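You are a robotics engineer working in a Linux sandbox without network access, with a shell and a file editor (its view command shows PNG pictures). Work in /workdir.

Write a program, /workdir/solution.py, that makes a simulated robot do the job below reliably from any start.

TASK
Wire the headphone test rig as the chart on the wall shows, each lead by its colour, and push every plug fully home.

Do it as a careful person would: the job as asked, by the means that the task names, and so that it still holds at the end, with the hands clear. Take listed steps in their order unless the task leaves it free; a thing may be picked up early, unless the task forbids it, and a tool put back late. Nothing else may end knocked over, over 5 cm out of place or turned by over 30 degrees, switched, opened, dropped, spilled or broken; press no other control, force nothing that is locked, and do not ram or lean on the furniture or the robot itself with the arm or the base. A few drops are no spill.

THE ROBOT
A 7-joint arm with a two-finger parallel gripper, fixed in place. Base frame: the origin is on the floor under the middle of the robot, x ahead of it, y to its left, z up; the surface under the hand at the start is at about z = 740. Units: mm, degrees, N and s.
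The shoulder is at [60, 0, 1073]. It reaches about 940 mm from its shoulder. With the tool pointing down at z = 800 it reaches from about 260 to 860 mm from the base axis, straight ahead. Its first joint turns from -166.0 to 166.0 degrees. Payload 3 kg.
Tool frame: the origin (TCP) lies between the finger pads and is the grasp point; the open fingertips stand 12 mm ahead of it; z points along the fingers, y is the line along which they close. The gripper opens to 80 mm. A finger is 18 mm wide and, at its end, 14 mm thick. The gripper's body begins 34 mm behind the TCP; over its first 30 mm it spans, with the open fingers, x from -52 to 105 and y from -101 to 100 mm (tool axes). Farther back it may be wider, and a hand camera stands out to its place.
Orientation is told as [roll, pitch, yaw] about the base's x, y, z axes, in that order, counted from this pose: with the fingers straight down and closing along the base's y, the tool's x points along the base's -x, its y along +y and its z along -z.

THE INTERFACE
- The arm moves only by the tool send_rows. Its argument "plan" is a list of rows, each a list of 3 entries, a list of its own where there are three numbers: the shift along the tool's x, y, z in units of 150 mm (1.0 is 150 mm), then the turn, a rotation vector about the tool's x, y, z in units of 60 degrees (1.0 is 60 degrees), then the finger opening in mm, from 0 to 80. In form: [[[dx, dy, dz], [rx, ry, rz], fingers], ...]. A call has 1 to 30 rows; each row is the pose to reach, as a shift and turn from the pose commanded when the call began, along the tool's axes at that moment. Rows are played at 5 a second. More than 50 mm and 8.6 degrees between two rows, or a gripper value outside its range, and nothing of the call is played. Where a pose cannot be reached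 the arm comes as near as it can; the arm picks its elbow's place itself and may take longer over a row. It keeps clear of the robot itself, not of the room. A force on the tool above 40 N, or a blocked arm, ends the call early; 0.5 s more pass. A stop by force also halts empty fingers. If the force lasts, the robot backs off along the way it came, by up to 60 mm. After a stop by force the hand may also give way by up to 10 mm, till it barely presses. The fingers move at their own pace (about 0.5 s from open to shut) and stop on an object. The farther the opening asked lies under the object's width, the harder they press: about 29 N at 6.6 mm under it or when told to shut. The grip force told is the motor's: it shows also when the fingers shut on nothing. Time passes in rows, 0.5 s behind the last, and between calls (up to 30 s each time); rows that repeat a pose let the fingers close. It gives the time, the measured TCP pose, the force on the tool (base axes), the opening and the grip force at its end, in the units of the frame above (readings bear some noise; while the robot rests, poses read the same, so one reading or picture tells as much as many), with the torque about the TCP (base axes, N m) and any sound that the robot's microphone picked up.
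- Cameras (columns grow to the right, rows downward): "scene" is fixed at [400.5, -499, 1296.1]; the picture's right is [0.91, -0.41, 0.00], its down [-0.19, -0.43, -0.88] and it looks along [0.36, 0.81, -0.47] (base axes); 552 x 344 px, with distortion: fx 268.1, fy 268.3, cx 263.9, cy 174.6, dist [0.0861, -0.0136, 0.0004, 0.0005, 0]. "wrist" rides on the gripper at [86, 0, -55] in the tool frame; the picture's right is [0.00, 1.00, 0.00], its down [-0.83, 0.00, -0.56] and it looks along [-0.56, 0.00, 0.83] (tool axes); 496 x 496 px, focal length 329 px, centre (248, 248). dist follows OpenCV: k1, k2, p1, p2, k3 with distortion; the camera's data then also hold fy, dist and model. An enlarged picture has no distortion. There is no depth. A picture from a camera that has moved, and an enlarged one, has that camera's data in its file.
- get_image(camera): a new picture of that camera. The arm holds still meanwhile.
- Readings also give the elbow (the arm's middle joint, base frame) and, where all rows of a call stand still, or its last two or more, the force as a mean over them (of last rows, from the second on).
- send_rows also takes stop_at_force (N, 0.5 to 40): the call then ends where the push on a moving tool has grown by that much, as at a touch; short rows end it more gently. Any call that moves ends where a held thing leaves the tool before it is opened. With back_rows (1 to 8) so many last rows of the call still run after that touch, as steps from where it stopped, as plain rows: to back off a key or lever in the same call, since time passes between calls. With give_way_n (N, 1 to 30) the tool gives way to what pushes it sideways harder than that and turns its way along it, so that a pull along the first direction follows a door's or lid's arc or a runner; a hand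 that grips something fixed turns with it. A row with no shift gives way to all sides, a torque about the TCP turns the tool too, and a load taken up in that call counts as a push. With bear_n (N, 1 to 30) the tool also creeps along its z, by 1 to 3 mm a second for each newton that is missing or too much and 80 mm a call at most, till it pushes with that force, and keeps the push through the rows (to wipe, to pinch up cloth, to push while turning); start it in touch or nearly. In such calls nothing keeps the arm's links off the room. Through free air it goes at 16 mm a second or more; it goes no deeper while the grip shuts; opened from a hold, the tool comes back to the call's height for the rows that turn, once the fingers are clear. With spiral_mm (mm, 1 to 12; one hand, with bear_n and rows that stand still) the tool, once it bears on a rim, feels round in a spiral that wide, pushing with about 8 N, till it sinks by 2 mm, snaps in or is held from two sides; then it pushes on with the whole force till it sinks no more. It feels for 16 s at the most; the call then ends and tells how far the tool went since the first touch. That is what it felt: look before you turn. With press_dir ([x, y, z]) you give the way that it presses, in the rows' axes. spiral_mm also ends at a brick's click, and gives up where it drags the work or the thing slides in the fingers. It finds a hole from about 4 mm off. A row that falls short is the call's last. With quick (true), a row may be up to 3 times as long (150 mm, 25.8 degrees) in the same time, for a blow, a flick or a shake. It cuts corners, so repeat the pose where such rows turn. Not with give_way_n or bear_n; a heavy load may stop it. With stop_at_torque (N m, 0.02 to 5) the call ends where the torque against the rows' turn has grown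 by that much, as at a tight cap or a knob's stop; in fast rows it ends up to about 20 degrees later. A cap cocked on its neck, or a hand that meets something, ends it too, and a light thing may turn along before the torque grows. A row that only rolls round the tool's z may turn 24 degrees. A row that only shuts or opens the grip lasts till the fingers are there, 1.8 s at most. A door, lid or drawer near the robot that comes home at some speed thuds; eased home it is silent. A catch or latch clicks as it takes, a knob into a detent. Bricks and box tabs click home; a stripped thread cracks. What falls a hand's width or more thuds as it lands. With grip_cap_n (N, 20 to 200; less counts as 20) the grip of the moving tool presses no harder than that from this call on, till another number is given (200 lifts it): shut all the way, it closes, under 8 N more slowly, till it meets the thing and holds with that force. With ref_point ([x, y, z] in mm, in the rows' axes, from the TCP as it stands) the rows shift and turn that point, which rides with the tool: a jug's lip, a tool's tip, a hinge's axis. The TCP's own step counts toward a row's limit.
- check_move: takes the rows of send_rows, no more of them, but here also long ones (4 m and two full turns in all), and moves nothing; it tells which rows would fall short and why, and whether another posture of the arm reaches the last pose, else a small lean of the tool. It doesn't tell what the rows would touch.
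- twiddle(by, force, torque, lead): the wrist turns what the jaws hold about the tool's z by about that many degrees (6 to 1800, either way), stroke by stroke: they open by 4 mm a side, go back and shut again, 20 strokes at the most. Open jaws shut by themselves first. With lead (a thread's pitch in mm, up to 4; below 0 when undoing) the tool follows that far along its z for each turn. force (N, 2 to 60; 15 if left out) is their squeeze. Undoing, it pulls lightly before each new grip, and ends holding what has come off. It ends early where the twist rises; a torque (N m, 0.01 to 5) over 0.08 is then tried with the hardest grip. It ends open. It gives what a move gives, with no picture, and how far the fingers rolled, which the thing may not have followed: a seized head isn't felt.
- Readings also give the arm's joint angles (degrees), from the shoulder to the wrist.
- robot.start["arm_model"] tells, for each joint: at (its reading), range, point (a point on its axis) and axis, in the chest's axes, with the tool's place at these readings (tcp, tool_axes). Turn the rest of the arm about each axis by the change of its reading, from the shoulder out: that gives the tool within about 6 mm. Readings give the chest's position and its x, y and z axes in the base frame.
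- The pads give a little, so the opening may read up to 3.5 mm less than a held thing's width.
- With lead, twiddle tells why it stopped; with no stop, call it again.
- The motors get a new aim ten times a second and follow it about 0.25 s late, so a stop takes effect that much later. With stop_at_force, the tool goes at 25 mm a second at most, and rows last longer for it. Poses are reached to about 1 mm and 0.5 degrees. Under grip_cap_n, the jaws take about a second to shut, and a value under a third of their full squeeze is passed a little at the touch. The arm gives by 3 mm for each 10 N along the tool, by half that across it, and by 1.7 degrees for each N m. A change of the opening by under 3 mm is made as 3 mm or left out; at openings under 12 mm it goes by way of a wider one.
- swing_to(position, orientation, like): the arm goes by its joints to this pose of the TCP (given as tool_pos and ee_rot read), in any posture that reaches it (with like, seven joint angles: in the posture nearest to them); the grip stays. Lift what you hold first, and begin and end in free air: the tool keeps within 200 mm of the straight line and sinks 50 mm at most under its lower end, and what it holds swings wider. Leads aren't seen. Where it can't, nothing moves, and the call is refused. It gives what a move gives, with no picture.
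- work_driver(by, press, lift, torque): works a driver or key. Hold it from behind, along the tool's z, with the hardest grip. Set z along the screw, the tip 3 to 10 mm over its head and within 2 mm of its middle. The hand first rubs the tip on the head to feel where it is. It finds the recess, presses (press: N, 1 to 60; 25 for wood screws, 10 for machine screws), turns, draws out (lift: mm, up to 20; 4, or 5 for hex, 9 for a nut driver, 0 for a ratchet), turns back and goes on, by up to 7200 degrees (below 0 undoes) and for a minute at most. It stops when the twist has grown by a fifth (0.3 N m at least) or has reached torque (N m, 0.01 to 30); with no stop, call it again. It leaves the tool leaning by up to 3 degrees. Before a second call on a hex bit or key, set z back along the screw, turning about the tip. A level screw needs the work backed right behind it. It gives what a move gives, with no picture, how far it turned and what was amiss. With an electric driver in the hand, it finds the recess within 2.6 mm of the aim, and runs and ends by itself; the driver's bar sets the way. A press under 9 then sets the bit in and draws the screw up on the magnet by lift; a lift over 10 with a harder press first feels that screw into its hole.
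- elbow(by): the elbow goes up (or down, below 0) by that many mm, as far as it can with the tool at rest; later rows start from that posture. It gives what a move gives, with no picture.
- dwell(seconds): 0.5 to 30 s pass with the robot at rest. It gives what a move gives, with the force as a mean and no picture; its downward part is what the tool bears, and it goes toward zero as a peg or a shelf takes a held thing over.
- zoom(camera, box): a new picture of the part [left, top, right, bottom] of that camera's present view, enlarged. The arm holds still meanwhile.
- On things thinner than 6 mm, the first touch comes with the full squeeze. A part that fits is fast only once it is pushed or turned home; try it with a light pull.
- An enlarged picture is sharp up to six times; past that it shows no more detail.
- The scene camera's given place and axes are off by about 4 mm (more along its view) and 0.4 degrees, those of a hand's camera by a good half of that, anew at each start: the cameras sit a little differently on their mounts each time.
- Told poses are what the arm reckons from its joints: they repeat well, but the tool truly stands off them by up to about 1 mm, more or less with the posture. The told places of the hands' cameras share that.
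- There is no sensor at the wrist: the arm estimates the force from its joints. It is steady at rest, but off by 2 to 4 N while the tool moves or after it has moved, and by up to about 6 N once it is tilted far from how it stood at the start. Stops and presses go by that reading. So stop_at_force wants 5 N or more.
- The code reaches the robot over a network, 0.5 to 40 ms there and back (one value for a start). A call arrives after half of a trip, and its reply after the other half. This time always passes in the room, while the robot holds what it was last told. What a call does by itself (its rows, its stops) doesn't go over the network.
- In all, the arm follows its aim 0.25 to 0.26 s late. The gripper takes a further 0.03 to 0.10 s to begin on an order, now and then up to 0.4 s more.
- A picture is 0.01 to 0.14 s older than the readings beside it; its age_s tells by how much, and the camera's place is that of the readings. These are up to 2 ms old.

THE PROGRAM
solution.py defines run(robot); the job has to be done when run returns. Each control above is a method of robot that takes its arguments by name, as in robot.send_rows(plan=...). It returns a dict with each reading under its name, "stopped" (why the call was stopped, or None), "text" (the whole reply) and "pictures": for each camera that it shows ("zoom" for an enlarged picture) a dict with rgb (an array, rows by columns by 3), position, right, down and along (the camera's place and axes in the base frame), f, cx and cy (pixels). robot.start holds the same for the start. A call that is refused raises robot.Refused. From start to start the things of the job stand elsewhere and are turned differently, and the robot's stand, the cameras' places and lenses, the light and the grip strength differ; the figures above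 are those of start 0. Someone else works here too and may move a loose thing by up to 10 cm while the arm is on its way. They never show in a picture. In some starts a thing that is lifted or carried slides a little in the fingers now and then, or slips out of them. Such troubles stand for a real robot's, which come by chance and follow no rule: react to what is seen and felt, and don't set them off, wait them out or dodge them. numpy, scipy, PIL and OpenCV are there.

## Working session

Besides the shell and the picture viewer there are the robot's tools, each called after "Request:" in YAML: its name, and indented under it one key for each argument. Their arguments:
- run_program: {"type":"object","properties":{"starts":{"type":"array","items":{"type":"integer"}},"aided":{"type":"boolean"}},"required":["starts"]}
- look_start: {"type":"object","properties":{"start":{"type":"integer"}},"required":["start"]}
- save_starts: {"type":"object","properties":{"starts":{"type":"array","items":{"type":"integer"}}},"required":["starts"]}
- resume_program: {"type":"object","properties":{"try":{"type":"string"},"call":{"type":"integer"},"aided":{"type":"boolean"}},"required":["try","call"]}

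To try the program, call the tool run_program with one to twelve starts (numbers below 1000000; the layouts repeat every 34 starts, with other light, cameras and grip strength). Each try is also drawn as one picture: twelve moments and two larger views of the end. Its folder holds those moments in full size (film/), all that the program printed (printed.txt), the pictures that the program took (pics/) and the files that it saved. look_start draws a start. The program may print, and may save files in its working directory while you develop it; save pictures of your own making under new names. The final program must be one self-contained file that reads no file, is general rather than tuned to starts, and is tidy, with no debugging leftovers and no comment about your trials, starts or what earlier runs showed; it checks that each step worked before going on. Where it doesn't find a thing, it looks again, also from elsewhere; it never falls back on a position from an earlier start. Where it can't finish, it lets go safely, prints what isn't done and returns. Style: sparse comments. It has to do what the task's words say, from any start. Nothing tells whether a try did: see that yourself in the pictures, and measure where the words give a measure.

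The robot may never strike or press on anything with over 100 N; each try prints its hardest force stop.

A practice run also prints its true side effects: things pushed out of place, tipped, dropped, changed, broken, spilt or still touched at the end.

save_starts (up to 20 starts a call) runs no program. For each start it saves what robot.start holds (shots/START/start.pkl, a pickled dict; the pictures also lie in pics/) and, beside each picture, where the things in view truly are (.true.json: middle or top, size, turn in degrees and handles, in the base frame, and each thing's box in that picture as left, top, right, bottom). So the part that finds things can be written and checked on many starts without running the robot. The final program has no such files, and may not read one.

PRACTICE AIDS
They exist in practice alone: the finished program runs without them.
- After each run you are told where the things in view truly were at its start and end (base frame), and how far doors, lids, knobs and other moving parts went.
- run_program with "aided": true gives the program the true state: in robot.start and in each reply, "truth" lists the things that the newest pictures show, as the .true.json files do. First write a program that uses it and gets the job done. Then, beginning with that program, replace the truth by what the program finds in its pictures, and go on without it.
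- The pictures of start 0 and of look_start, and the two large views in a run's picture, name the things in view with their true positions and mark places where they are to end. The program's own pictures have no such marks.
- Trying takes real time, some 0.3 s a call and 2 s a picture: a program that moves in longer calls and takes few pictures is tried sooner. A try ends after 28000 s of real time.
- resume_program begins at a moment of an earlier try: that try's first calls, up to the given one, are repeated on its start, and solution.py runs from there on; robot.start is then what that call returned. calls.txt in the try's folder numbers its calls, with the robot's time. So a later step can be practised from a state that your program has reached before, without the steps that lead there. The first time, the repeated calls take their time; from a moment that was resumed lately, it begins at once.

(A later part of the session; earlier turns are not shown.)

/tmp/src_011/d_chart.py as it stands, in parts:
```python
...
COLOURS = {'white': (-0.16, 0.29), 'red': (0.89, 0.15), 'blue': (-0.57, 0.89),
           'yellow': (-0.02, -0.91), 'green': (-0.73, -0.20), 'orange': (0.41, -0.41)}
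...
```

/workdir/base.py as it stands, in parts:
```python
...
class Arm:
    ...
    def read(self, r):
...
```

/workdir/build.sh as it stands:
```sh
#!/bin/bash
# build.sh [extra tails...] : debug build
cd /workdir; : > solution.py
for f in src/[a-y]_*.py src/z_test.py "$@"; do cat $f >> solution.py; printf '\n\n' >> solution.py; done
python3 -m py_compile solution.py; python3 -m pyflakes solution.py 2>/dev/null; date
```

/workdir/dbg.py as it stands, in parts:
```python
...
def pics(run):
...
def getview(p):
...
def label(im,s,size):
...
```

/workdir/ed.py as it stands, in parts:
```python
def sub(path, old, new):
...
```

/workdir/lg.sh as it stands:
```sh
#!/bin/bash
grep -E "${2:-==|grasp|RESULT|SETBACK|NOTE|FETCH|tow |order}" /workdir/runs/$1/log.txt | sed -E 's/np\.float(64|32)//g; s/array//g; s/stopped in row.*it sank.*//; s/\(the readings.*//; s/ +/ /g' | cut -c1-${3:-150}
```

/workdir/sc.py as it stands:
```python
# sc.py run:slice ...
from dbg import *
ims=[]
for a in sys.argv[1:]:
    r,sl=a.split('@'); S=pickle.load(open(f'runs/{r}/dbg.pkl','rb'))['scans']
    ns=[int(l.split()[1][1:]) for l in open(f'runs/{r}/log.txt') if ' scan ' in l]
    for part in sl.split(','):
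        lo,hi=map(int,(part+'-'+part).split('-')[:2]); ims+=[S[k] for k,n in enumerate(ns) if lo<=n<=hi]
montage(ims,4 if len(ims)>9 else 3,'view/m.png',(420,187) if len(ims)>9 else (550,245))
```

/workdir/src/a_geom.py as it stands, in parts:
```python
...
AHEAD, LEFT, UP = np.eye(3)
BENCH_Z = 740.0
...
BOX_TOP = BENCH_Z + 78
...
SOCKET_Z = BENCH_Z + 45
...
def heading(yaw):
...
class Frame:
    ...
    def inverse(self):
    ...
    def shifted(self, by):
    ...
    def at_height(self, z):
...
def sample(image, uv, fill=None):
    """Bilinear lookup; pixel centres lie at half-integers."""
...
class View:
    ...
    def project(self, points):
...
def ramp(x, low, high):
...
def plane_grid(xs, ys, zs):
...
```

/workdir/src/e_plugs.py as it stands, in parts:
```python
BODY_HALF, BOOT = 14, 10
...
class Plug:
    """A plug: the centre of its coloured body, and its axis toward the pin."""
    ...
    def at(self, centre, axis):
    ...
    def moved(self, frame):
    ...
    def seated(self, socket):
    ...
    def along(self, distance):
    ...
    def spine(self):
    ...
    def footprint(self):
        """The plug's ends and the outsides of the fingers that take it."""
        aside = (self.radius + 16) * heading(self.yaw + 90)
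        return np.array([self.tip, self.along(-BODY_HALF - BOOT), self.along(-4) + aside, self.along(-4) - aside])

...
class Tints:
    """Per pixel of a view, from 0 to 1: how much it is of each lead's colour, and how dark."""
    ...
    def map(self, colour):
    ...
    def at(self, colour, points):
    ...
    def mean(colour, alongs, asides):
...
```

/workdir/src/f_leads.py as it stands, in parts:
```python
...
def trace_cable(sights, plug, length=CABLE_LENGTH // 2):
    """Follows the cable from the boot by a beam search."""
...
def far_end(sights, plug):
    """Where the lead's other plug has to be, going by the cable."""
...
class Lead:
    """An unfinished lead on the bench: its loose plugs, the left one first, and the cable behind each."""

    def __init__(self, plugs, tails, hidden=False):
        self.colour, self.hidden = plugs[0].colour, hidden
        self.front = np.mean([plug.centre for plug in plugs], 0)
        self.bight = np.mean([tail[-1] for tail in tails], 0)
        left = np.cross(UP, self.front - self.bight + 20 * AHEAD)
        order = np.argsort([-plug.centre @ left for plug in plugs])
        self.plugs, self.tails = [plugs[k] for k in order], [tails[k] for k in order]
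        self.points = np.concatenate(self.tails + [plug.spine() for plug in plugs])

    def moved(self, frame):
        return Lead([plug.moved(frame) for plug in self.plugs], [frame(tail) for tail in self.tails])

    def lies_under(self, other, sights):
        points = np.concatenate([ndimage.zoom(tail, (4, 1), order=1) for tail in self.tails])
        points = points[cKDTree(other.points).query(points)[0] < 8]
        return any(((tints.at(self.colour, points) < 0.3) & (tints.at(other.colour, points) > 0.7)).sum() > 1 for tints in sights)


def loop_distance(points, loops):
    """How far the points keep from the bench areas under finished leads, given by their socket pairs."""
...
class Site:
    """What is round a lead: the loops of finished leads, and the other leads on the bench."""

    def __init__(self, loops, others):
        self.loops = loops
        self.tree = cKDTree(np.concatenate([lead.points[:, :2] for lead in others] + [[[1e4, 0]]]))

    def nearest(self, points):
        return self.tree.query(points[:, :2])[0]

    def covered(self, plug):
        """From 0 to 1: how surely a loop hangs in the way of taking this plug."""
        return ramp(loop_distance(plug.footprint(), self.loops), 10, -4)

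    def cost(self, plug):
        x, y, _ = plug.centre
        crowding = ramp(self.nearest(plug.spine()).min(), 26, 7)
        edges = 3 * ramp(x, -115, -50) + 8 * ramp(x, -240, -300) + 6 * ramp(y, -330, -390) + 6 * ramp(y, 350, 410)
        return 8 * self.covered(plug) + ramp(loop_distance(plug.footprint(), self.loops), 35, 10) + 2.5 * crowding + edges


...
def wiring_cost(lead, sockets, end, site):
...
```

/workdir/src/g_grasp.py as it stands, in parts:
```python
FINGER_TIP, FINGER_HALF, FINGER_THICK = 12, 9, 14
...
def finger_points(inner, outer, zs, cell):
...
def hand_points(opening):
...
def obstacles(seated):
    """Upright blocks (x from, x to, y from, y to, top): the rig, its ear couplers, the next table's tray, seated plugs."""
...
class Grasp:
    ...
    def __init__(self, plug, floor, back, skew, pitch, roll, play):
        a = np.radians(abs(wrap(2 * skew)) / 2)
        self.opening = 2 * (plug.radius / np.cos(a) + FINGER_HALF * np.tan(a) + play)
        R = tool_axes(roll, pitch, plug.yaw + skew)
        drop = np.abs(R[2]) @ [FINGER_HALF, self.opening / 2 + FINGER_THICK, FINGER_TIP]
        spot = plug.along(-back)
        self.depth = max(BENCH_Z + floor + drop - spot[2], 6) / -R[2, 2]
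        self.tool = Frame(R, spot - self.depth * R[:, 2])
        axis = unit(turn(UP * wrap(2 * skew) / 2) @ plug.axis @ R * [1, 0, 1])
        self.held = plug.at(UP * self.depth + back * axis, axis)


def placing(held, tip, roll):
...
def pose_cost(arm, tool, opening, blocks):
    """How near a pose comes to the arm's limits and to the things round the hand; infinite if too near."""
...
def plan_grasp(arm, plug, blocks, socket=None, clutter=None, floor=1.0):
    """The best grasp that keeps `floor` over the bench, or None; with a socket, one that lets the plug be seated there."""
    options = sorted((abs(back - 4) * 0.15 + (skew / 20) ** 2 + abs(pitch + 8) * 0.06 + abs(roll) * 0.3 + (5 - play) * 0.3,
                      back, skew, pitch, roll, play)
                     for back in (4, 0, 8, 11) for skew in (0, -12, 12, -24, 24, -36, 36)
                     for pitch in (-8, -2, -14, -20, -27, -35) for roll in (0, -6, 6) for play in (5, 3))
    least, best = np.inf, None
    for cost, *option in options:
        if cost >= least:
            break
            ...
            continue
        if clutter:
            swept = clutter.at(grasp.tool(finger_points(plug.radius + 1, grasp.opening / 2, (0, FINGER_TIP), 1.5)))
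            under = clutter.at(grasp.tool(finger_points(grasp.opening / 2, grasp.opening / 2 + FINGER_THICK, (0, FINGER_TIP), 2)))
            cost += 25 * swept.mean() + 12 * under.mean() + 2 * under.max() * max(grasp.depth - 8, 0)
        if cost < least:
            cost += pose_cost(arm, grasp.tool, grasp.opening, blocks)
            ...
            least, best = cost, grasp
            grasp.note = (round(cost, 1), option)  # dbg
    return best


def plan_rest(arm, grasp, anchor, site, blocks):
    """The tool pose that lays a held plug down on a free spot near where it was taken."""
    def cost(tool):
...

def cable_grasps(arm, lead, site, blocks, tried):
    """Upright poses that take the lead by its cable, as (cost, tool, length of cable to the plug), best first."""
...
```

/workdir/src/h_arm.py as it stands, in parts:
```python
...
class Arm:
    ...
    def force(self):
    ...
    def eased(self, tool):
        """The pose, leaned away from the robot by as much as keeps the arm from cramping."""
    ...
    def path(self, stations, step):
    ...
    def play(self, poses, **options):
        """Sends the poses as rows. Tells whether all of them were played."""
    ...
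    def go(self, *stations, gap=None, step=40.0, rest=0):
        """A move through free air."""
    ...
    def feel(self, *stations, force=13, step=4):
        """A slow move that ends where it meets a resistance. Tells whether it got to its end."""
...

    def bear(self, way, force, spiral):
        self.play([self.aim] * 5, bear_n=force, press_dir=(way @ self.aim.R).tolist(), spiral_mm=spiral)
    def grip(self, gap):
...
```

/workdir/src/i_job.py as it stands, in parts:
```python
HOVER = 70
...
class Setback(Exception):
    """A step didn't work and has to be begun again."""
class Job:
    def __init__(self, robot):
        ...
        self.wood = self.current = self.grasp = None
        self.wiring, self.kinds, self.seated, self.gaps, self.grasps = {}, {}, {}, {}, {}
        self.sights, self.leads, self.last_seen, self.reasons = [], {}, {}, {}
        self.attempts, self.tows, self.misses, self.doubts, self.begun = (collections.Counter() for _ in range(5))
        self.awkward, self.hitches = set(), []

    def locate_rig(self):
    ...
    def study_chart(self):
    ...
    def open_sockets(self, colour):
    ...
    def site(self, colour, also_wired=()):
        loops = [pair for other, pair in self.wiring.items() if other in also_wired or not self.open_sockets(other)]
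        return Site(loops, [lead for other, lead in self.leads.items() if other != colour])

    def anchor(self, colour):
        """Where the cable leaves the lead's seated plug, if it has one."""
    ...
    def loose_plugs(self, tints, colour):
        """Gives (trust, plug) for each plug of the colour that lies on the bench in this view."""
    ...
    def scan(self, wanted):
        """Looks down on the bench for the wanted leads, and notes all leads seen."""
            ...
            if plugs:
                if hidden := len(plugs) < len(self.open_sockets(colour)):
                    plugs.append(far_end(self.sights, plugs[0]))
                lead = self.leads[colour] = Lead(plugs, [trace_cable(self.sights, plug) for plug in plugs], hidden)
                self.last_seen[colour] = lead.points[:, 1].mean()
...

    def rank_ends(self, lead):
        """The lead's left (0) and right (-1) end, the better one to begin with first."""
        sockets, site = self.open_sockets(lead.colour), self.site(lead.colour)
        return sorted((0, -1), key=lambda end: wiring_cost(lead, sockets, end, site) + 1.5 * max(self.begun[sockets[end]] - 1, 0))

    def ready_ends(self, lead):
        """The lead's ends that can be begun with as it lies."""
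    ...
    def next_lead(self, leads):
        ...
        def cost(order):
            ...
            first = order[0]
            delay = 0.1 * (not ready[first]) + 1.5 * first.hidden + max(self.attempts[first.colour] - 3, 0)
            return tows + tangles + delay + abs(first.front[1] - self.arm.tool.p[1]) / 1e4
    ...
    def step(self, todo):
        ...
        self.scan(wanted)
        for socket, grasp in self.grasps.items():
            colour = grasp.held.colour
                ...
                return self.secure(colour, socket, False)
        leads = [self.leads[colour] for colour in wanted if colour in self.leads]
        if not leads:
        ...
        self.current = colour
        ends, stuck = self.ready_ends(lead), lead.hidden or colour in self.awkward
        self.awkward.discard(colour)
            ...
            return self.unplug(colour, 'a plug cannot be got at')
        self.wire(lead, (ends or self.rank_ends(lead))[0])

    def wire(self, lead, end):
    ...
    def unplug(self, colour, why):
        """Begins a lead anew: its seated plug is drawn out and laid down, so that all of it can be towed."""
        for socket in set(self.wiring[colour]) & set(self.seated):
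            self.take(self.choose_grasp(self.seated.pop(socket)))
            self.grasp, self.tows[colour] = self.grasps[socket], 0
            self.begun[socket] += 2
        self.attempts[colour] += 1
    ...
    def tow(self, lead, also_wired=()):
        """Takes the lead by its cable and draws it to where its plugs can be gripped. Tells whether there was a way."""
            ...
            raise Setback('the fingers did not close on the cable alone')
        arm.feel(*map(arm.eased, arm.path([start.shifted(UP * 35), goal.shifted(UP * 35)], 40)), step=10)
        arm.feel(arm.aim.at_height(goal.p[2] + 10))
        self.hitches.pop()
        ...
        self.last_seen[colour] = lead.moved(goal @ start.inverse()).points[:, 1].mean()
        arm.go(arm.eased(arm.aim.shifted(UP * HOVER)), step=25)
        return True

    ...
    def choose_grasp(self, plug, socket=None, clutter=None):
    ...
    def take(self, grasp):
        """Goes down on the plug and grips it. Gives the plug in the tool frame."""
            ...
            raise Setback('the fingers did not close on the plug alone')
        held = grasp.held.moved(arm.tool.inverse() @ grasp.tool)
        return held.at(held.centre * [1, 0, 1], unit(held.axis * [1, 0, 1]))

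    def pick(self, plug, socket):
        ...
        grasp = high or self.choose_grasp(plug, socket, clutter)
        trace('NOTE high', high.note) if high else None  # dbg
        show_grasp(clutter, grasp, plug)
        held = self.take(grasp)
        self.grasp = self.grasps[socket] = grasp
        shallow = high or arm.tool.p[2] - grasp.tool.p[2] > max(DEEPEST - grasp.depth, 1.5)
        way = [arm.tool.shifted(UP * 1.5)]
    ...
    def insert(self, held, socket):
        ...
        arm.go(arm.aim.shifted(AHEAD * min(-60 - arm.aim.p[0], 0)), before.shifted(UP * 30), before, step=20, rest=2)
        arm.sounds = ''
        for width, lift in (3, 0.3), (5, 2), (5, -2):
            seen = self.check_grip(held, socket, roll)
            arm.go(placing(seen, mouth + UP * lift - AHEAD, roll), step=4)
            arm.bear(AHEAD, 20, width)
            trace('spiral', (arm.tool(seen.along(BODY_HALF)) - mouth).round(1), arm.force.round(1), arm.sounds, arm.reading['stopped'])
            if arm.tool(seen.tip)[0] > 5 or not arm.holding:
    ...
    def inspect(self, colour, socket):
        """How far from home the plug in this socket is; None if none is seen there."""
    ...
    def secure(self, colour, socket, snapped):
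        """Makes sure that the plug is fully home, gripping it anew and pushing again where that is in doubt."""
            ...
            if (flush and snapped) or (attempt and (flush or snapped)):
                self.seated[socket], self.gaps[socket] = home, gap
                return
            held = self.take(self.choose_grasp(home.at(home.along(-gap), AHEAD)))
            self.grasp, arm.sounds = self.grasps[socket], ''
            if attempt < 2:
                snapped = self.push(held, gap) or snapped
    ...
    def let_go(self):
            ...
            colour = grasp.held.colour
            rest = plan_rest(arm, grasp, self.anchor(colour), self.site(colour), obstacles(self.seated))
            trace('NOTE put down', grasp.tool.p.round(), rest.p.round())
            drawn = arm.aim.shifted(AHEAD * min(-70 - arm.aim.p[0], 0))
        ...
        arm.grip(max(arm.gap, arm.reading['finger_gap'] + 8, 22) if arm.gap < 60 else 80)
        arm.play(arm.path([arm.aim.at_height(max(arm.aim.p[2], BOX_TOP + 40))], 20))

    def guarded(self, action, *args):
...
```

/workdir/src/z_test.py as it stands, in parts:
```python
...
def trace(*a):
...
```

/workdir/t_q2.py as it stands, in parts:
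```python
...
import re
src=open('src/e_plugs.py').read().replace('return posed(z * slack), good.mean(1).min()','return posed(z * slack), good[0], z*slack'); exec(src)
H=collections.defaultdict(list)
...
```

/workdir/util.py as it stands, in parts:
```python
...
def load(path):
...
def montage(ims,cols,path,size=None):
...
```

```bash
cd /workdir && sed -i "s/01\[2-9\]/01[4-9]/" t_g.py && python3 t_g.py; ./lg.sh 017_start18 "." 150 | awk '{n=substr($2,2)+0; if (n>=528 && n<=536) print}' | grep -v "found\| fit "; python3 sc.py 017_start17@62,84,162,372-420 017_start20@200-240 017_start42@232,284 017_start39@103,120 017_start9@209
```

```text
323 low-cost failures 16 of 283
1.5 17/18#105 ok; 1.6 17/39#125 fingers do not get; 1.7 15/6#119 fingers do not get; 1.7 17/6#144 fingers do not get; 1.8 15/6#520 fingers do not get; 1.9 15/6#541 fingers do not get; 2.0 15/6#562 fingers do not get; 2.0 17/42#237 fingers do not get; 2.1 17/20#130 ok; 2.1 17/34#339 fingers do not get; 2.5 14/23#107 ok; 2.5 17/6#580 gap; 2.6 17/34#521 fingers do not get; 2.7 17/18#59 ok; 2.7 17/17#295 ok; 2.7 17/34#653 fingers do not get; 2.8 14/15#171 ok; 2.8 15/14#185 ok; 2.8 17/14#237 ok; 3.0 17/39#180 ok; 3.1 17/53#342 ok; 3.1 15/6#583 fingers do not get; 3.3 15/6#133 fingers do not get; 3.4 15/16#59 fingers did not close; 3.5 17/42#76 ok; 3.5 17/34#267 fingers do not get; 3.9 15/6#604 ok; 3.9 17/6#254 fingers do not get; 4.2 14/10#202 fingers did not close; 4.4 17/34#697 fingers did not close; 4.8 17/34#253 fingers do not get; 4.9 15/9#185 plug sits at the; 5.1 17/6#390 plug sits at the; 5.3 17/34#675 fingers do not get; 5.8 17/34#629 fingers did not close; 6.3 17/6#324 fingers did not close; 6.4 17/34#547 fingers do not get; 6.5 17/17#94 fingers do not get; 7.4 17/42#288 fingers did not close; 8.8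 17/9#214 fingers do not get
-0.6 15/13#176 gap; -0.3 15/13#256 gap; 0.0 14/11#53 gap; 0.0 15/13#147 gap; 0.0 15/14#87 gap; 0.0 15/16#229 gap; 0.0 15/16#269 lead is caught or; 0.0 15/9#379 gap; 0.2 17/39#107 fingers did not close; 0.2 17/9#57 lead is caught or; 0.3 17/53#400 lead is caught or; 0.6 15/16#543 lead is caught or; 0.7 15/6#230 fingers do not get; 0.8 17/53#299 gap; 1.0 17/18#236 fingers do not get; 1.1 14/11#39 plug sits at the
 831.1 #528 carried 10.4 [-3.2 1.9 0.6] [28.1, 38.3, 11.1, 137.0, 0.4, -32.8, -10.8]
 831.1 #529 carried [-45.7 119.2 785.6] yaw -0 tilt -0.2 | err [-1.9 0.6 -0.2] yaw -1.1 | true z 785.8 tilt 6
 831.1 #529 ends 0.0
 831.1 #529 SETBACK red the plug has slid in the fingers
 831.1 #529 NOTE put down [-64. 130. 760.] [-154. 115. 763.]
 838.2 #534 SETBACK red the pose is out of reach
```

View /workdir/view/m.png

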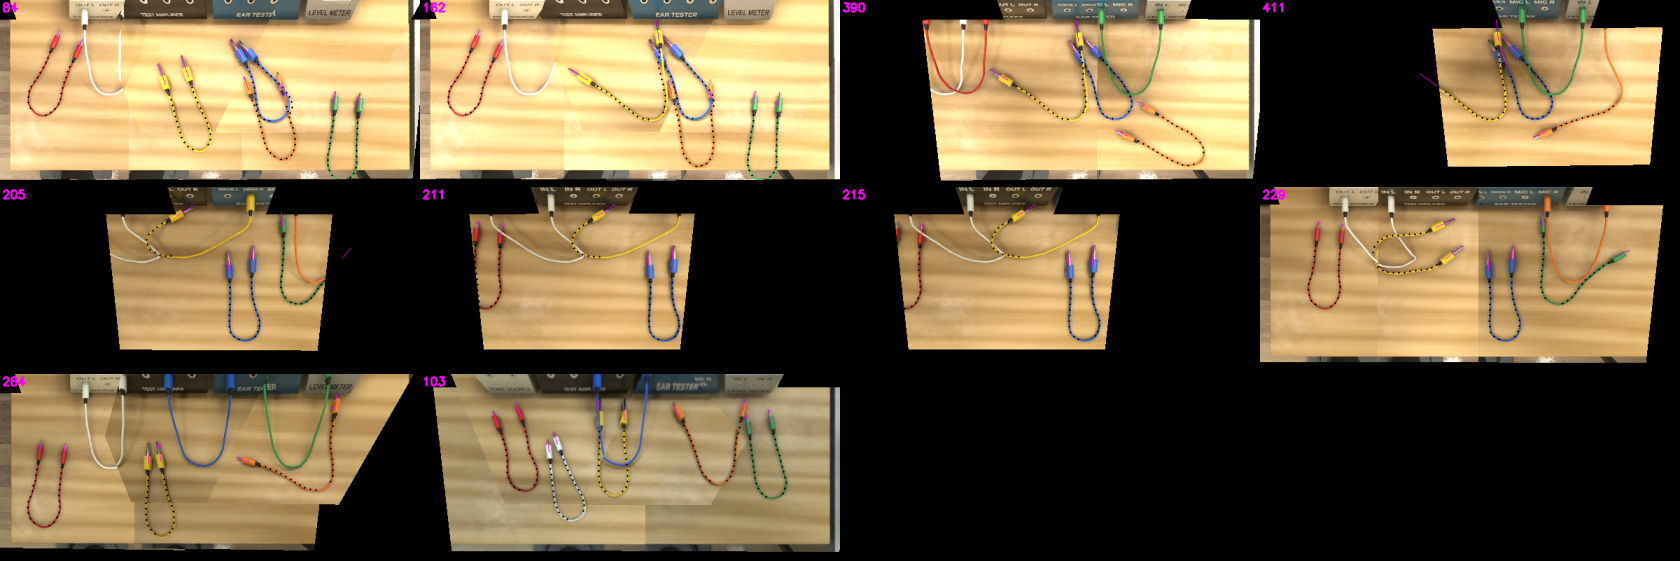

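```bash
cd /workdir && ./lg.sh 017_start20 "==|FAULT|FETCH|order" 175 | awk '{n=substr($2,2)+0; if (n<=205) print}' | cut -d' ' -f3- | tr -d "'(),[]"; python3 sc.py 017_start20@0-190
```

```text
#17 order orange 1 white 1 blue 1 yellow 1 red 1 green 1 5.6 under white yellow yellow white
#17 == orange 9 -106. -221. 20  -86. -269. -43 0 -1 1.8
#38 order orange 1 0.0 under 
#38 == orange 11  -73. -270. -36 0 1.9
#63 order white 1 blue 1 yellow 1 red 1 green 1 5.6 under white yellow yellow white
#63 == white 0 -104. 201. 0 -117. 153. -56 0 -1 0.5
#72 FAULT slide white 0 12 -3.7 -0. 1.2
#84 order blue 1 white 1 yellow 1 red 1 green 1 2.6 under yellow white
#84 == blue 4 -140. -41. 9 -128. -92. -68 0 -1 0.3
#93 FAULT slide blue 4 10  5.1 -0. -2.5
#105 order white 1 blue 1 yellow 1 red 1 green 1 2.6 under yellow white
#105 == white 0 -118. 199. -5 -97. 149. -50 0 -1 0.8
#126 order white 1 0.0 under 
#126 == white 2 -88. 139. -34 0 3.3
#151 order green 1 blue 1 yellow 1 red 0 2.3 under 
#151 == green 8 -126. -312. 12 -105. -331. -66 0 -1 1.1
#161 FAULT drop green 8 11 14  -59. -136. 825.
#172 order yellow 1 red 0 blue 1 green 0 3.3 under 
#172 == yellow 7 -112. 55. -64 -68. 79. 49 -1 0 2.8
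#193 order yellow 0 1.1 under 
#193 FETCH yellow -99. 107. -177. -55. 56 130
#205 order yellow 0 1.1 under 
#205 FETCH yellow -108. 96. -153. -63. -86 -14
```

View /workdir/view/m.png

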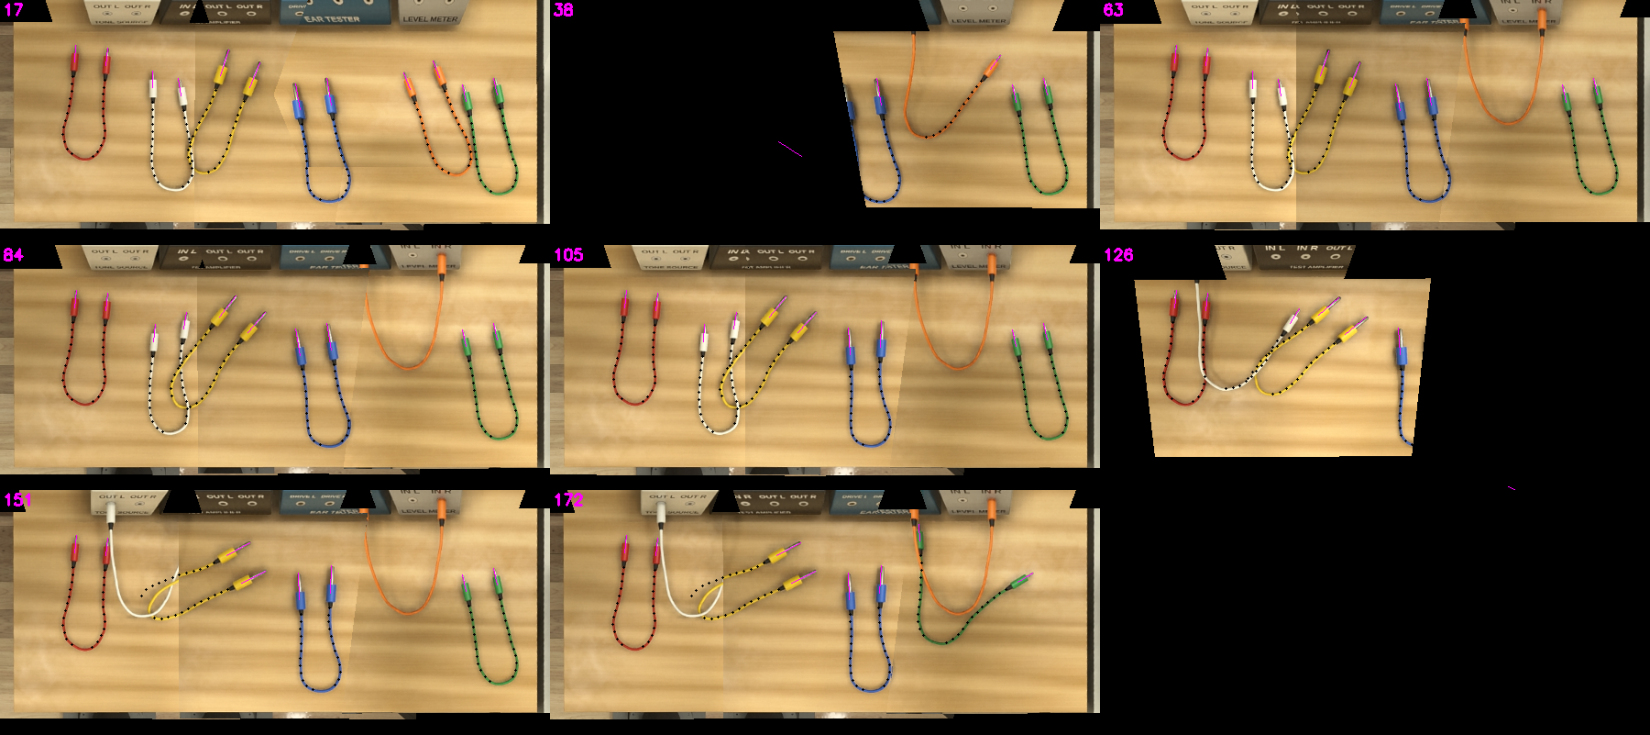

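```bash
cd /workdir && cat > t_x.py <<'E'
from dbg import *
class Stub: pass
def scan_leads(run,k=0):
    P=pics(run); L=[l.split() for l in open(f'runs/{run}/log.txt') if ' scan ' in l][k]
    n=int(L[1][1:]); ns=[m for m in P if m<=n][-int(L[3]):]
    sights=[Tints(getview(P[m]),P[m]['wood']) for m in ns]
    job=Stub(); job.kinds={c:Plug(c,c in('blue','yellow')) for c in COLOURS}; job.ghosts=lambda v,c:[]
    leads={}
    for c in COLOURS:
        ranked=sorted(sum([Job.loose_plugs(job,t,c) for t in sights],[]),key=lambda i:-i[0])
        pl=[p for k,(t,p) in enumerate(ranked) if all(np.linalg.norm(p.centre-o.centre)>11 for _,o in ranked[:k])][:2]
        if len(pl)==2: leads[c]=Lead(pl,[trace_cable(sights,p) for p in pl])
    return sights,leads
if __name__=='__main__':
  seen=set(); ims=[]
  for run in [os.path.basename(r) for r in sorted(glob.glob('runs/01[2-9]_start*'))]:
    st=int(run.split('start')[1])%34
    if st in seen or run.startswith('016') or run.startswith('013'): continue
    seen.add(st)
    try: sights,leads=scan_leads(run)
    except Exception as e: print(run,e); continue
    for a,b in itertools.combinations(leads.values(),2):
        d=cKDTree(b.points[:,:2]).query(a.points[:,:2])[0]
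        if d.min()<3.5:
            c=a.points[d<3.5].mean(0); t=min(sights,key=lambda t:np.linalg.norm((t.view.camera.p-c)[:2]))
            g=plane_grid(c[0]+np.arange(80,-80,-.8),c[1]+np.arange(80,-80,-.8),[743.])
            ims.append(label(sample(t.view.rgb,t.view.project(g)).astype(np.uint8),f'{st} {a.colour[0]}{int(a.lies_under(b,sights))} {b.colour[0]}{int(b.lies_under(a,sights))}',200))
  print(sorted(seen),len(ims)); montage(ims,8,'view/m.png')
E
python3 t_x.py
```

```text
[0, 1, 2, 3, 4, 5, 6, 7, 8, 9, 10, 11, 12, 13, 14, 15, 16, 17, 18, 19, 20, 21, 22, 23] 22
```

View /workdir/view/m.png

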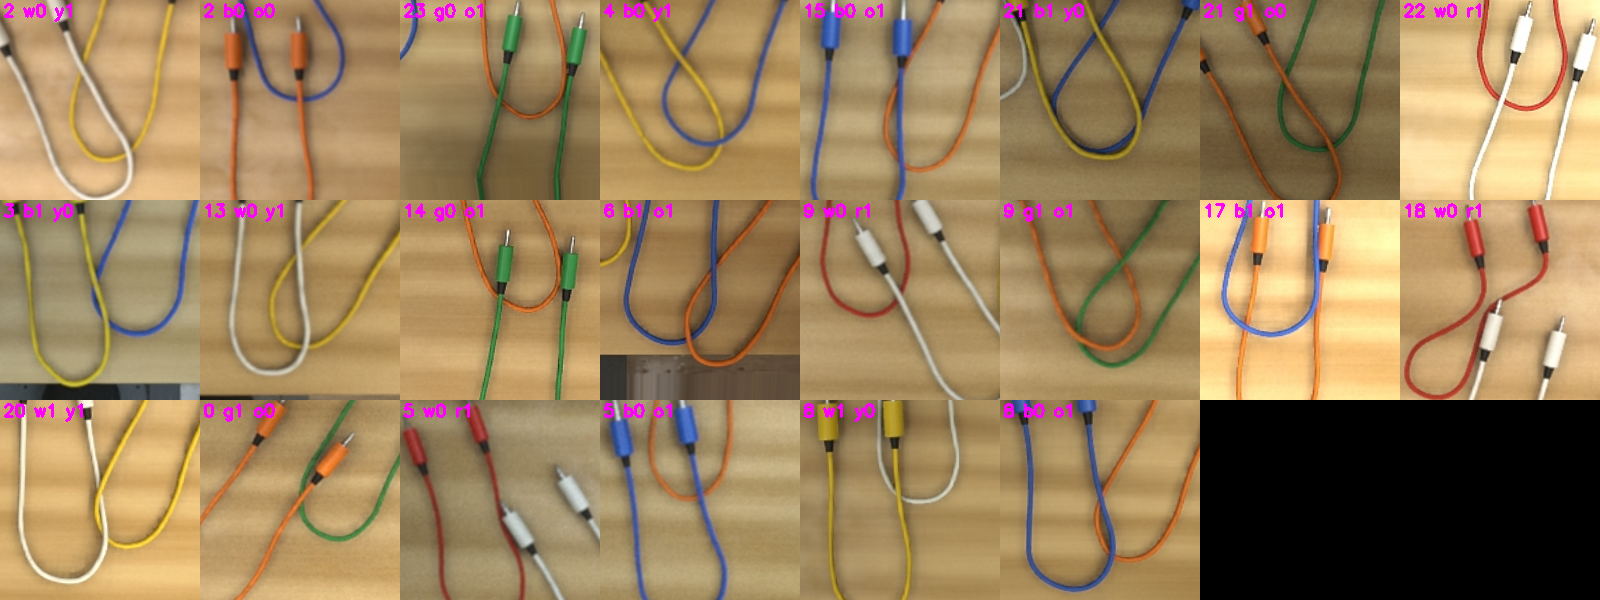

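```bash
cd /workdir && python3 - <<'E'
from ed import sub
# rest place
s=open('src/g_grasp.py').read()
a=s.index('def plan_rest'); b=s.index('def cable_grasps')
s=s[:a]+'''def plan_rest(arm, grasp, anchor, partner, site, blocks):
    """The tool pose that lays a held plug on a free spot: near where it lay, or well before the socket it comes from.

    partner gives the place of the lead's other leg, which is not to be crossed."""
    origin = grasp.tool.shifted(UP * (BENCH_Z + 4 - grasp.tool(hand_points(grasp.opening))[:, 2].min()))
    if grasp.tool.p[2] > SOCKET_Z:
        origin = origin.shifted(-200 * AHEAD)

    def cost(shift):
        tool = origin.shifted(shift)
        plug = grasp.held.moved(tool)
        strain = 0 if anchor is None else ramp(np.linalg.norm(plug.centre - anchor), 170, 230)
        crossing = ramp(min(partner.nearest(plug.spine() - share * shift).min() for share in (0, 0.3, 0.6)), 45, 15)
        return site.cost(plug) + np.linalg.norm(shift) / 60 + 8 * (strain + crossing) + pose_cost(arm, tool, grasp.opening, blocks)

    span = np.arange(-90, 91, 15)
    return origin.shifted(min(sorted(plane_grid(span, span, [0]).reshape(-1, 3), key=np.linalg.norm), key=cost))


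'''+s[b:]
open('src/g_grasp.py','w').write(s)
sub('g_grasp.py','''            swept = clutter.at(grasp.tool(finger_points(plug.radius + 1, grasp.opening / 2, (0, FINGER_TIP), 1.5)))
            under = clutter.at(grasp.tool(finger_points(grasp.opening / 2, grasp.opening / 2 + FINGER_THICK, (0, FINGER_TIP), 2)))
            cost += 25 * swept.mean() + 12 * under.mean() + 2 * under.max() * max(grasp.depth - 8, 0)
''','''            bounds = 0, plug.radius + 1, grasp.opening / 2, grasp.opening / 2 + FINGER_THICK
            over, swept, under = (clutter.at(grasp.tool(finger_points(inner, outer, (0, FINGER_TIP), 1.8)))
                                  for inner, outer in zip(bounds, bounds[1:]))
            grasp.crowding = 8 * over.mean() + 25 * swept.mean() + 12 * under.mean() + 2 * under.max() * max(grasp.depth - 8, 0)
            cost += grasp.crowding
''')
sub('g_grasp.py','''        self.held = plug.at(UP * self.depth + back * axis, axis)
''','''        self.held = plug.at(UP * self.depth + back * axis, axis)
        self.crowding = 0
''')
sub('g_grasp.py',"grasp.note = (round(cost, 1), option)","grasp.note = (round(cost, 1), option, round(grasp.crowding, 1))")
sub('f_leads.py','''        order = np.argsort([-plug.centre @ left for plug in plugs])''','''        order = np.argsort([-tail[len(tail) // 3:].mean(0) @ left for tail in tails])''')
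sub('f_leads.py','''    """An unfinished lead on the bench: its loose plugs, the left one first, and the cable behind each."""

    def __init__(self, plugs, tails, hidden=False):''','''    """An unfinished lead: its loose plugs, the left one first, and the cable behind each. hidden is a plug only inferred."""

    def __init__(self, plugs, tails, hidden=None):''')
sub('f_leads.py','''    """What is round a lead: the loops of finished leads, and the other leads on the bench."""
''','''    """What is round a lead: the loops of finished leads, and the point sets of what else lies on the bench."""
''')
sub('f_leads.py','[lead.points[:, :2] for lead in others]','[points[:, :2] for points in others]')
sub('e_plugs.py','''        """The plug's ends and the outsides of the fingers that take it."""
        aside = (self.radius + 16) * heading(self.yaw + 90)
        return np.array([self.tip, self.along(-BODY_HALF - BOOT), self.along(-4) + aside, self.along(-4) - aside])''','''        """The plug's tip, the cable that is lifted with it, and the outsides of the fingers that take it."""
        aside = (self.radius + 16) * heading(self.yaw + 90)
        return np.array([self.tip, *self.along([-24, -48, -72]), self.along(-4) + aside, self.along(-4) - aside])''')
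sub('i_job.py','return Site(loops, [lead for other','return Site(loops, [lead.points for other')
sub('i_job.py','''                if hidden := len(plugs) < len(self.open_sockets(colour)):
                    plugs.append(far_end(self.sights, plugs[0]))
''','''                hidden = far_end(self.sights, plugs[0]) if len(plugs) < len(self.open_sockets(colour)) else None
                plugs += [hidden] if hidden else []
''')
sub('i_job.py','''        return sorted((0, -1), key=lambda end: wiring_cost(lead, sockets, end, site) + 1.5 * max(self.begun[sockets[end]] - 1, 0))''',
'''        return sorted((end for end in (0, -1) if lead.plugs[end] is not lead.hidden),
                      key=lambda end: wiring_cost(lead, sockets, end, site) + 1.5 * max(self.begun[sockets[end]] - 1, 0))''')
sub('i_job.py','1.5 * first.hidden','1.5 * bool(first.hidden)')
s=open('src/i_job.py').read()
a=s.index("        for socket, grasp in self.grasps.items():"); b=s.index("        leads = [self.leads[colour] for colour in wanted")
s=s[:a]+'''        for colour in wanted:
            if colour not in self.leads or self.leads[colour].hidden:
                for socket in self.touched & set(self.open_sockets(colour)):
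                    if self.inspect(colour, socket) is not None:
                        self.current = colour
                        return self.secure(colour, socket, False)
                    self.touched.remove(socket)
'''+s[b:]
a=s.index("        ends, stuck = self.ready_ends"); b=s.index("        self.wire(lead, (ends")
s=s[:a]+'''        ends, awkward, half_done = self.ready_ends(lead), colour in self.awkward, len(lead.plugs) == 1
        self.awkward.discard(colour)
        may_tow = self.tows[colour] < 2 if half_done else self.tows[colour] < 3 or awkward
        if not ends and may_tow and self.tow(lead):
            return
        if awkward and half_done:
            return self.unplug(colour, 'the second plug cannot be got at')
'''+s[b:]
open('src/i_job.py','w').write(s)
sub('i_job.py','''            self.take(self.choose_grasp(self.seated.pop(socket)))
            self.grasp, self.tows[colour] = self.grasps[socket], 0
''','''            self.take(self.choose_grasp(self.seated.pop(socket)))
            self.tows[colour] = 0
''')
sub('i_job.py','''        self.wiring, self.kinds, self.seated, self.gaps, self.grasps = {}, {}, {}, {}, {}''','''        self.wiring, self.kinds, self.seated, self.gaps = {}, {}, {}, {}''')
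sub('i_job.py','''        self.awkward, self.hitches = set(), []''','''        self.awkward, self.touched, self.hitches = set(), set(), []''')
sub('i_job.py','''        self.grasp = self.grasps[socket] = grasp
''','')
sub('i_job.py','''        held = grasp.held.moved(arm.tool.inverse() @ grasp.tool)
''','''        self.grasp = grasp
        held = grasp.held.moved(arm.tool.inverse() @ grasp.tool)
''')
sub('i_job.py','''            self.grasp, arm.sounds = self.grasps[socket], \'\'
''','''            arm.sounds = \'\'
''')
sub('i_job.py','''            arm.bear(AHEAD, 20, width)
''','''            self.touched.add(socket)
            arm.bear(AHEAD, 20, width)
''')
sub('i_job.py','''        trace('NOTE high', high.note) if high else None  # dbg
''','''        trace('NOTE high', high.note) if high else None  # dbg
        if grasp.crowding > (7 if high else 4) and self.begun[socket] < 3:
            self.awkward.add(plug.colour)
            raise Setback('other leads are in the way of the fingers')
''')
sub('i_job.py','''            rest = plan_rest(arm, grasp, self.anchor(colour), self.site(colour), obstacles(self.seated))
''','''            lead = self.leads.get(colour)
            legs = [np.concatenate([plug.spine(), tail[:12]]) for plug, tail in zip(lead.plugs, lead.tails)
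                    if np.linalg.norm(plug.centre - grasp.held.moved(grasp.tool).centre) > 10] if lead else []
            rest = plan_rest(arm, grasp, self.anchor(colour), Site([], legs), self.site(colour), obstacles(self.seated))
''')
sub('i_job.py','''        arm.play(arm.path([arm.aim.at_height(max(arm.aim.p[2], BOX_TOP + 40))], 20))
''','''        arm.rise()
''')
sub('i_job.py','''        arm.go(arm.eased(arm.aim.shifted(UP * HOVER)), step=25)
        return True''','''        arm.rise()
        return True''')
sub('i_job.py','''                self.seated[socket], self.gaps[socket] = home, gap
                return
''','''                self.seated[socket], self.gaps[socket] = home, gap
                return arm.rise()
''')
sub('h_arm.py','''    def bear(self''','''    def rise(self):
        """Lifts the empty hand so high that a cable caught on a finger is felt, and steps out from under such a one."""
        top = self.eased(self.aim.at_height(max(self.aim.p[2], BOX_TOP + 105)))
        for side in 0, 50, -50, 90, -90:
            spot = top.shifted(side * top.R[:, 1] * [1, 1, 0])
            detour = [self.aim.at_height(BOX_TOP + 35), spot.at_height(BOX_TOP + 35)] if side else []
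            if self.feel(*detour, spot, step=10):
                return
            trace('NOTE snagged', self.tool.p.round(), self.force.round(1))
            self.grip(80)

    def bear(self''')
sub('i_job.py','''        arm.feel(*map(arm.eased, arm.path([start.shifted(UP * 35), goal.shifted(UP * 35)], 40)), step=10)
''','''        way = [start.shifted(UP * 35), goal.shifted(UP * 35)]
        if self.tangled(lead):
            trace('NOTE airborne')
            span = (np.mean([plug.tip for plug in lead.moved(goal @ start.inverse()).plugs], 0) - goal.p) * [1, 1, 0]
            hang = UP * np.linalg.norm(span)
            way[1:1] = start.shifted(1.15 * hang), goal.shifted(span + hang), goal.shifted(0.3 * span + 0.7 * hang)
        arm.feel(*map(arm.eased, arm.path(way, 40)), step=10)
''')
sub('i_job.py','''    def rank_ends(self''','''    def tangled(self, lead):
        """Whether a loose lead has to be lifted right off the bench: it is linked with another, or its plugs lie together."""
        if len(lead.plugs) == 1 or loop_distance(lead.points, self.site(lead.colour).loops) < 0:
            return False
        return cKDTree(lead.plugs[0].spine()).query(lead.plugs[1].spine())[0].min() < 26 or any(
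            lead.lies_under(other, self.sights) and other.lies_under(lead, self.sights)
            for other in self.leads.values() if other is not lead)

    def rank_ends(self''')
E
cat > src/zz_exp.py <<'E'


def work(self):
    self.locate_rig()
    self.study_chart()
    self.scan(list(self.wiring))
    best = []
    for a, b in itertools.combinations(self.leads.values(), 2):
        if cKDTree(b.points[:, :2]).query(a.points[:, :2])[0].min() < 3.5:
            best.append((np.linalg.norm(a.bight - b.bight), a, b))
    _, a, b = min(best, key=lambda x: x[0])
    lead = min((a, b), key=lambda lead: lead.bight[0])
    self.tangled = lambda lead: True
    self.guarded(self.tow, lead)
    self.scan(list(self.wiring))


Job.work = work
Job.finish = lambda self: None
E
./build.sh src/zz_exp.py
```

```text
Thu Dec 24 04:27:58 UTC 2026
```

Request:
run_program:
  starts: [4,6,9,20]
  aided: true

```text
start 4: the program ran to its end; ended at 79 s after 33 calls; force stops 0; side effects: none; picture: runs/018_start4/film.png
truly, at the start (base frame, mm): white lead middle [422.0, 334.0, 743.0]; white plug middle [499.0, 399.0, 746.0], turned -65.0 degrees; white plug middle [522.0, 352.0, 746.0], turned -65.0 degrees; red lead middle [321.0, 317.0, 743.0]; red plug middle [356.0, 412.0, 746.0], turned -34.0 degrees; red plug middle [398.0, 383.0, 746.0], turned -37.0 degrees; blue lead middle [610.0, 184.0, 744.0]; blue plug middle [698.0, 249.0, 747.0], turned -67.0 degrees; blue plug middle [716.0, 201.0, 747.0], turned -65.0 degrees; yellow lead middle [564.0, 200.0, 744.0]; yellow plug middle [565.0, 309.0, 747.0], turned -15.0 degrees; yellow plug middle [616.0, 297.0, 747.0], turned -15.0 degrees; green lead middle [783.0, -83.0, 743.0]; green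 plug middle [819.0, 12.0, 746.0], turned -36.0 degrees; green plug middle [861.0, -18.0, 746.0], turned -36.0 degrees; orange lead middle [641.0, 53.0, 743.0]
truly, at the end (base frame, mm): white lead middle [422.0, 334.0, 743.0]; white plug middle [499.0, 399.0, 746.0], turned -65.0 degrees; white plug middle [522.0, 352.0, 746.0], turned -65.0 degrees; red lead middle [321.0, 317.0, 743.0]; red plug middle [356.0, 412.0, 746.0], turned -34.0 degrees; red plug middle [398.0, 383.0, 746.0], turned -37.0 degrees; blue lead middle [602.0, 238.0, 745.0]; blue plug middle [705.0, 247.0, 748.0], turned -104.0 degrees; blue plug middle [707.0, 191.0, 748.0], turned -104.0 degrees; yellow lead middle [531.0, 202.0, 748.0]; yellow plug middle [554.0, 313.0, 748.0], turned -178.0 degrees; yellow plug middle [601.0, 263.0, 748.0], turned 132.0 degrees; green lead middle [783.0, -83.0, 743.0]; green plug middle [819.0, 12.0, 746.0], turned -36.0 degrees; green plug middle [861.0, -18.0, 746.0], turned -36.0 degrees; orange lead middle [641.0, 53.0, 743.0]
seated 0

start 6: the program ran to its end; ended at 80 s after 33 calls; force stops 0; side effects: none; picture: runs/018_start6/film.png
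truly, at the start (base frame, mm): white lead middle [323.0, 310.0, 743.0]; white plug middle [399.0, 377.0, 746.0], turned -34.0 degrees; red lead middle [213.0, 483.0, 743.0]; blue lead middle [453.0, 142.0, 744.0]; blue plug middle [523.0, 228.0, 747.0], turned -53.0 degrees; blue plug middle [550.0, 186.0, 747.0], turned -50.0 degrees; yellow lead middle [449.0, 239.0, 743.0]; yellow plug middle [483.0, 343.0, 747.0], turned -32.0 degrees; yellow plug middle [527.0, 315.0, 747.0], turned -32.0 degrees; green lead middle [636.0, -44.0, 743.0]; green plug middle [673.0, 51.0, 746.0], turned -36.0 degrees; green plug middle [715.0, 20.0, 746.0], turned -36.0 degrees; orange lead middle [482.0, 90.0, 744.0]; orange plug middle [574.0, 132.0, 746.0], turned -79.0 degrees; orange plug middle [582.0, 85.0, 746.0], turned -81.0 degrees
truly, at the end (base frame, mm): white lead middle [323.0, 310.0, 743.0]; white plug middle [356.0, 406.0, 746.0], turned -34.0 degrees; white plug middle [399.0, 377.0, 746.0], turned -34.0 degrees; red lead middle [213.0, 483.0, 743.0]; red plug middle [288.0, 550.0, 746.0], turned -63.0 degrees; red plug middle [312.0, 503.0, 746.0], turned -63.0 degrees; blue lead middle [486.0, 119.0, 743.0]; blue plug middle [520.0, 227.0, 748.0], turned -31.0 degrees; blue plug middle [561.0, 192.0, 747.0], turned -28.0 degrees; yellow lead middle [449.0, 239.0, 743.0]; yellow plug middle [483.0, 343.0, 747.0], turned -32.0 degrees; yellow plug middle [527.0, 315.0, 747.0], turned -32.0 degrees; green lead middle [636.0, -44.0, 743.0]; green plug middle [673.0, 51.0, 746.0], turned -36.0 degrees; green plug middle [715.0, 20.0, 746.0], turned -36.0 degrees; orange lead middle [453.0, 109.0, 745.0]
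seated 0

start 9: the program ran to its end; ended at 73 s after 30 calls; force stops 0; side effects: none; picture: runs/018_start9/film.png
truly, at the start (base frame, mm): white lead middle [327.0, 216.0, 743.0]; white plug middle [326.0, 317.0, 746.0], turned -14.0 degrees; white plug middle [377.0, 304.0, 746.0], turned -15.0 degrees; red lead middle [327.0, 323.0, 743.0]; red plug middle [374.0, 412.0, 746.0], turned -42.0 degrees; red plug middle [412.0, 377.0, 746.0], turned -42.0 degrees; blue lead middle [460.0, 101.0, 743.0]; blue plug middle [515.0, 195.0, 747.0], turned -45.0 degrees; blue plug middle [552.0, 158.0, 747.0], turned -45.0 degrees; yellow lead middle [412.0, 208.0, 743.0]; yellow plug middle [473.0, 298.0, 747.0], turned -48.0 degrees; yellow plug middle [508.0, 260.0, 747.0], turned -48.0 degrees; green lead middle [596.0, -12.0, 744.0]; green plug middle [690.0, 32.0, 746.0], turned -75.0 degrees; green plug middle [694.0, -20.0, 746.0], turned -81.0 degrees; orange lead middle [579.0, 30.0, 744.0]
truly, at the end (base frame, mm): white lead middle [327.0, 216.0, 743.0]; white plug middle [326.0, 317.0, 746.0], turned -14.0 degrees; white plug middle [377.0, 304.0, 746.0], turned -15.0 degrees; red lead middle [327.0, 323.0, 743.0]; red plug middle [374.0, 412.0, 746.0], turned -42.0 degrees; red plug middle [412.0, 377.0, 746.0], turned -42.0 degrees; blue lead middle [460.0, 101.0, 743.0]; blue plug middle [515.0, 195.0, 747.0], turned -45.0 degrees; blue plug middle [552.0, 158.0, 747.0], turned -45.0 degrees; yellow lead middle [412.0, 208.0, 743.0]; yellow plug middle [473.0, 298.0, 747.0], turned -48.0 degrees; yellow plug middle [508.0, 260.0, 747.0], turned -48.0 degrees; green lead middle [574.0, -2.0, 745.0]; green plug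 middle [657.0, 29.0, 750.0], turned -87.0 degrees; green plug middle [683.0, -4.0, 746.0], turned -71.0 degrees; orange lead middle [621.0, 19.0, 745.0]
seated 0

start 20: the program ran to its end; ended at 86 s after 35 calls; force stops 0; side effects: none; picture: runs/018_start20/film.png
truly, at the start (base frame, mm): white lead middle [360.0, 302.0, 745.0]; white plug middle [412.0, 396.0, 746.0], turned -44.0 degrees; white plug middle [437.0, 354.0, 746.0], turned -36.0 degrees; red lead middle [294.0, 434.0, 743.0]; red plug middle [353.0, 517.0, 746.0], turned -50.0 degrees; red plug middle [386.0, 476.0, 746.0], turned -50.0 degrees; blue lead middle [522.0, 106.0, 743.0]; blue plug middle [562.0, 207.0, 747.0], turned -36.0 degrees; blue plug middle [605.0, 176.0, 747.0], turned -36.0 degrees; yellow lead middle [428.0, 270.0, 744.0]; yellow plug middle [515.0, 336.0, 747.0], turned -63.0 degrees; yellow plug middle [536.0, 288.0, 747.0], turned -67.0 degrees; green lead middle [729.0, -79.0, 743.0]; green plug middle [760.0, 18.0, 746.0], turned -33.0 degrees; green plug middle [803.0, -10.0, 746.0], turned -33.0 degrees; orange lead middle [694.0, -1.0, 743.0]
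truly, at the end (base frame, mm): white lead middle [324.0, 299.0, 743.0]; white plug middle [391.0, 389.0, 746.0], turned -47.0 degrees; white plug middle [393.0, 345.0, 746.0], turned -30.0 degrees; red lead middle [294.0, 434.0, 743.0]; red plug middle [353.0, 517.0, 746.0], turned -50.0 degrees; red plug middle [386.0, 476.0, 746.0], turned -50.0 degrees; blue lead middle [522.0, 106.0, 743.0]; blue plug middle [562.0, 207.0, 747.0], turned -36.0 degrees; blue plug middle [605.0, 176.0, 747.0], turned -36.0 degrees; yellow lead middle [421.0, 267.0, 743.0]; yellow plug middle [501.0, 331.0, 748.0], turned -69.0 degrees; yellow plug middle [535.0, 289.0, 748.0], turned -68.0 degrees; green lead middle [729.0, -79.0, 743.0]; green plug middle [760.0, 18.0, 746.0], turned -33.0 degrees; green plug middle [803.0, -10.0, 746.0], turned -33.0 degrees; orange lead middle [694.0, -1.0, 743.0]
seated 0
```

```bash
cd /workdir && for s in 4 6 9 20; do ./lg.sh 018_start$s "tow|FETCH|SETBACK|NOTE" 100 | cut -d' ' -f4- | tr -d "'(),[]" | tr '\n' ';'; echo; done; python3 - <<'E'
from dbg import *
ims=[]
for k in 0,1:
    for s,c in (4,300),(6,310),(9,430),(20,200):
        ims.append(cv2.resize(pickle.load(open(f'runs/018_start{s}/dbg.pkl','rb'))['scans'][k][20:,c-120:c+120],None,fx=1.4,fy=1.4,interpolation=cv2.INTER_CUBIC))
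montage(ims,4,'view/m.png')
E
```

```text
tow -122. 70. -3 -124. 18. -4 92 2.1 5.5;FETCH yellow -186. -33. -240. 19. 30 -4;NOTE airborne;towed 2.6  1. 1. 10.;
tow -190. -145. -44 -225. -177. -48 104 1.7 4.5;FETCH orange -315. -121. -320. -91. -39 -50;NOTE airborne;towed 2.3  1. 0. 10.;
tow -137. -231. -25 -167. -272. -31 96 2.0 4.2;FETCH green -212. -182. -238. -168. -39 -35;NOTE airborne;towed 2.6 -0. 0. 10.;
tow -121. 203. -8 -140. 157. 1 136 0.5 2.3;FETCH white -261. 189. -278. 214. 36 28;NOTE airborne;towed 2.7  0. -0. 10.;
```

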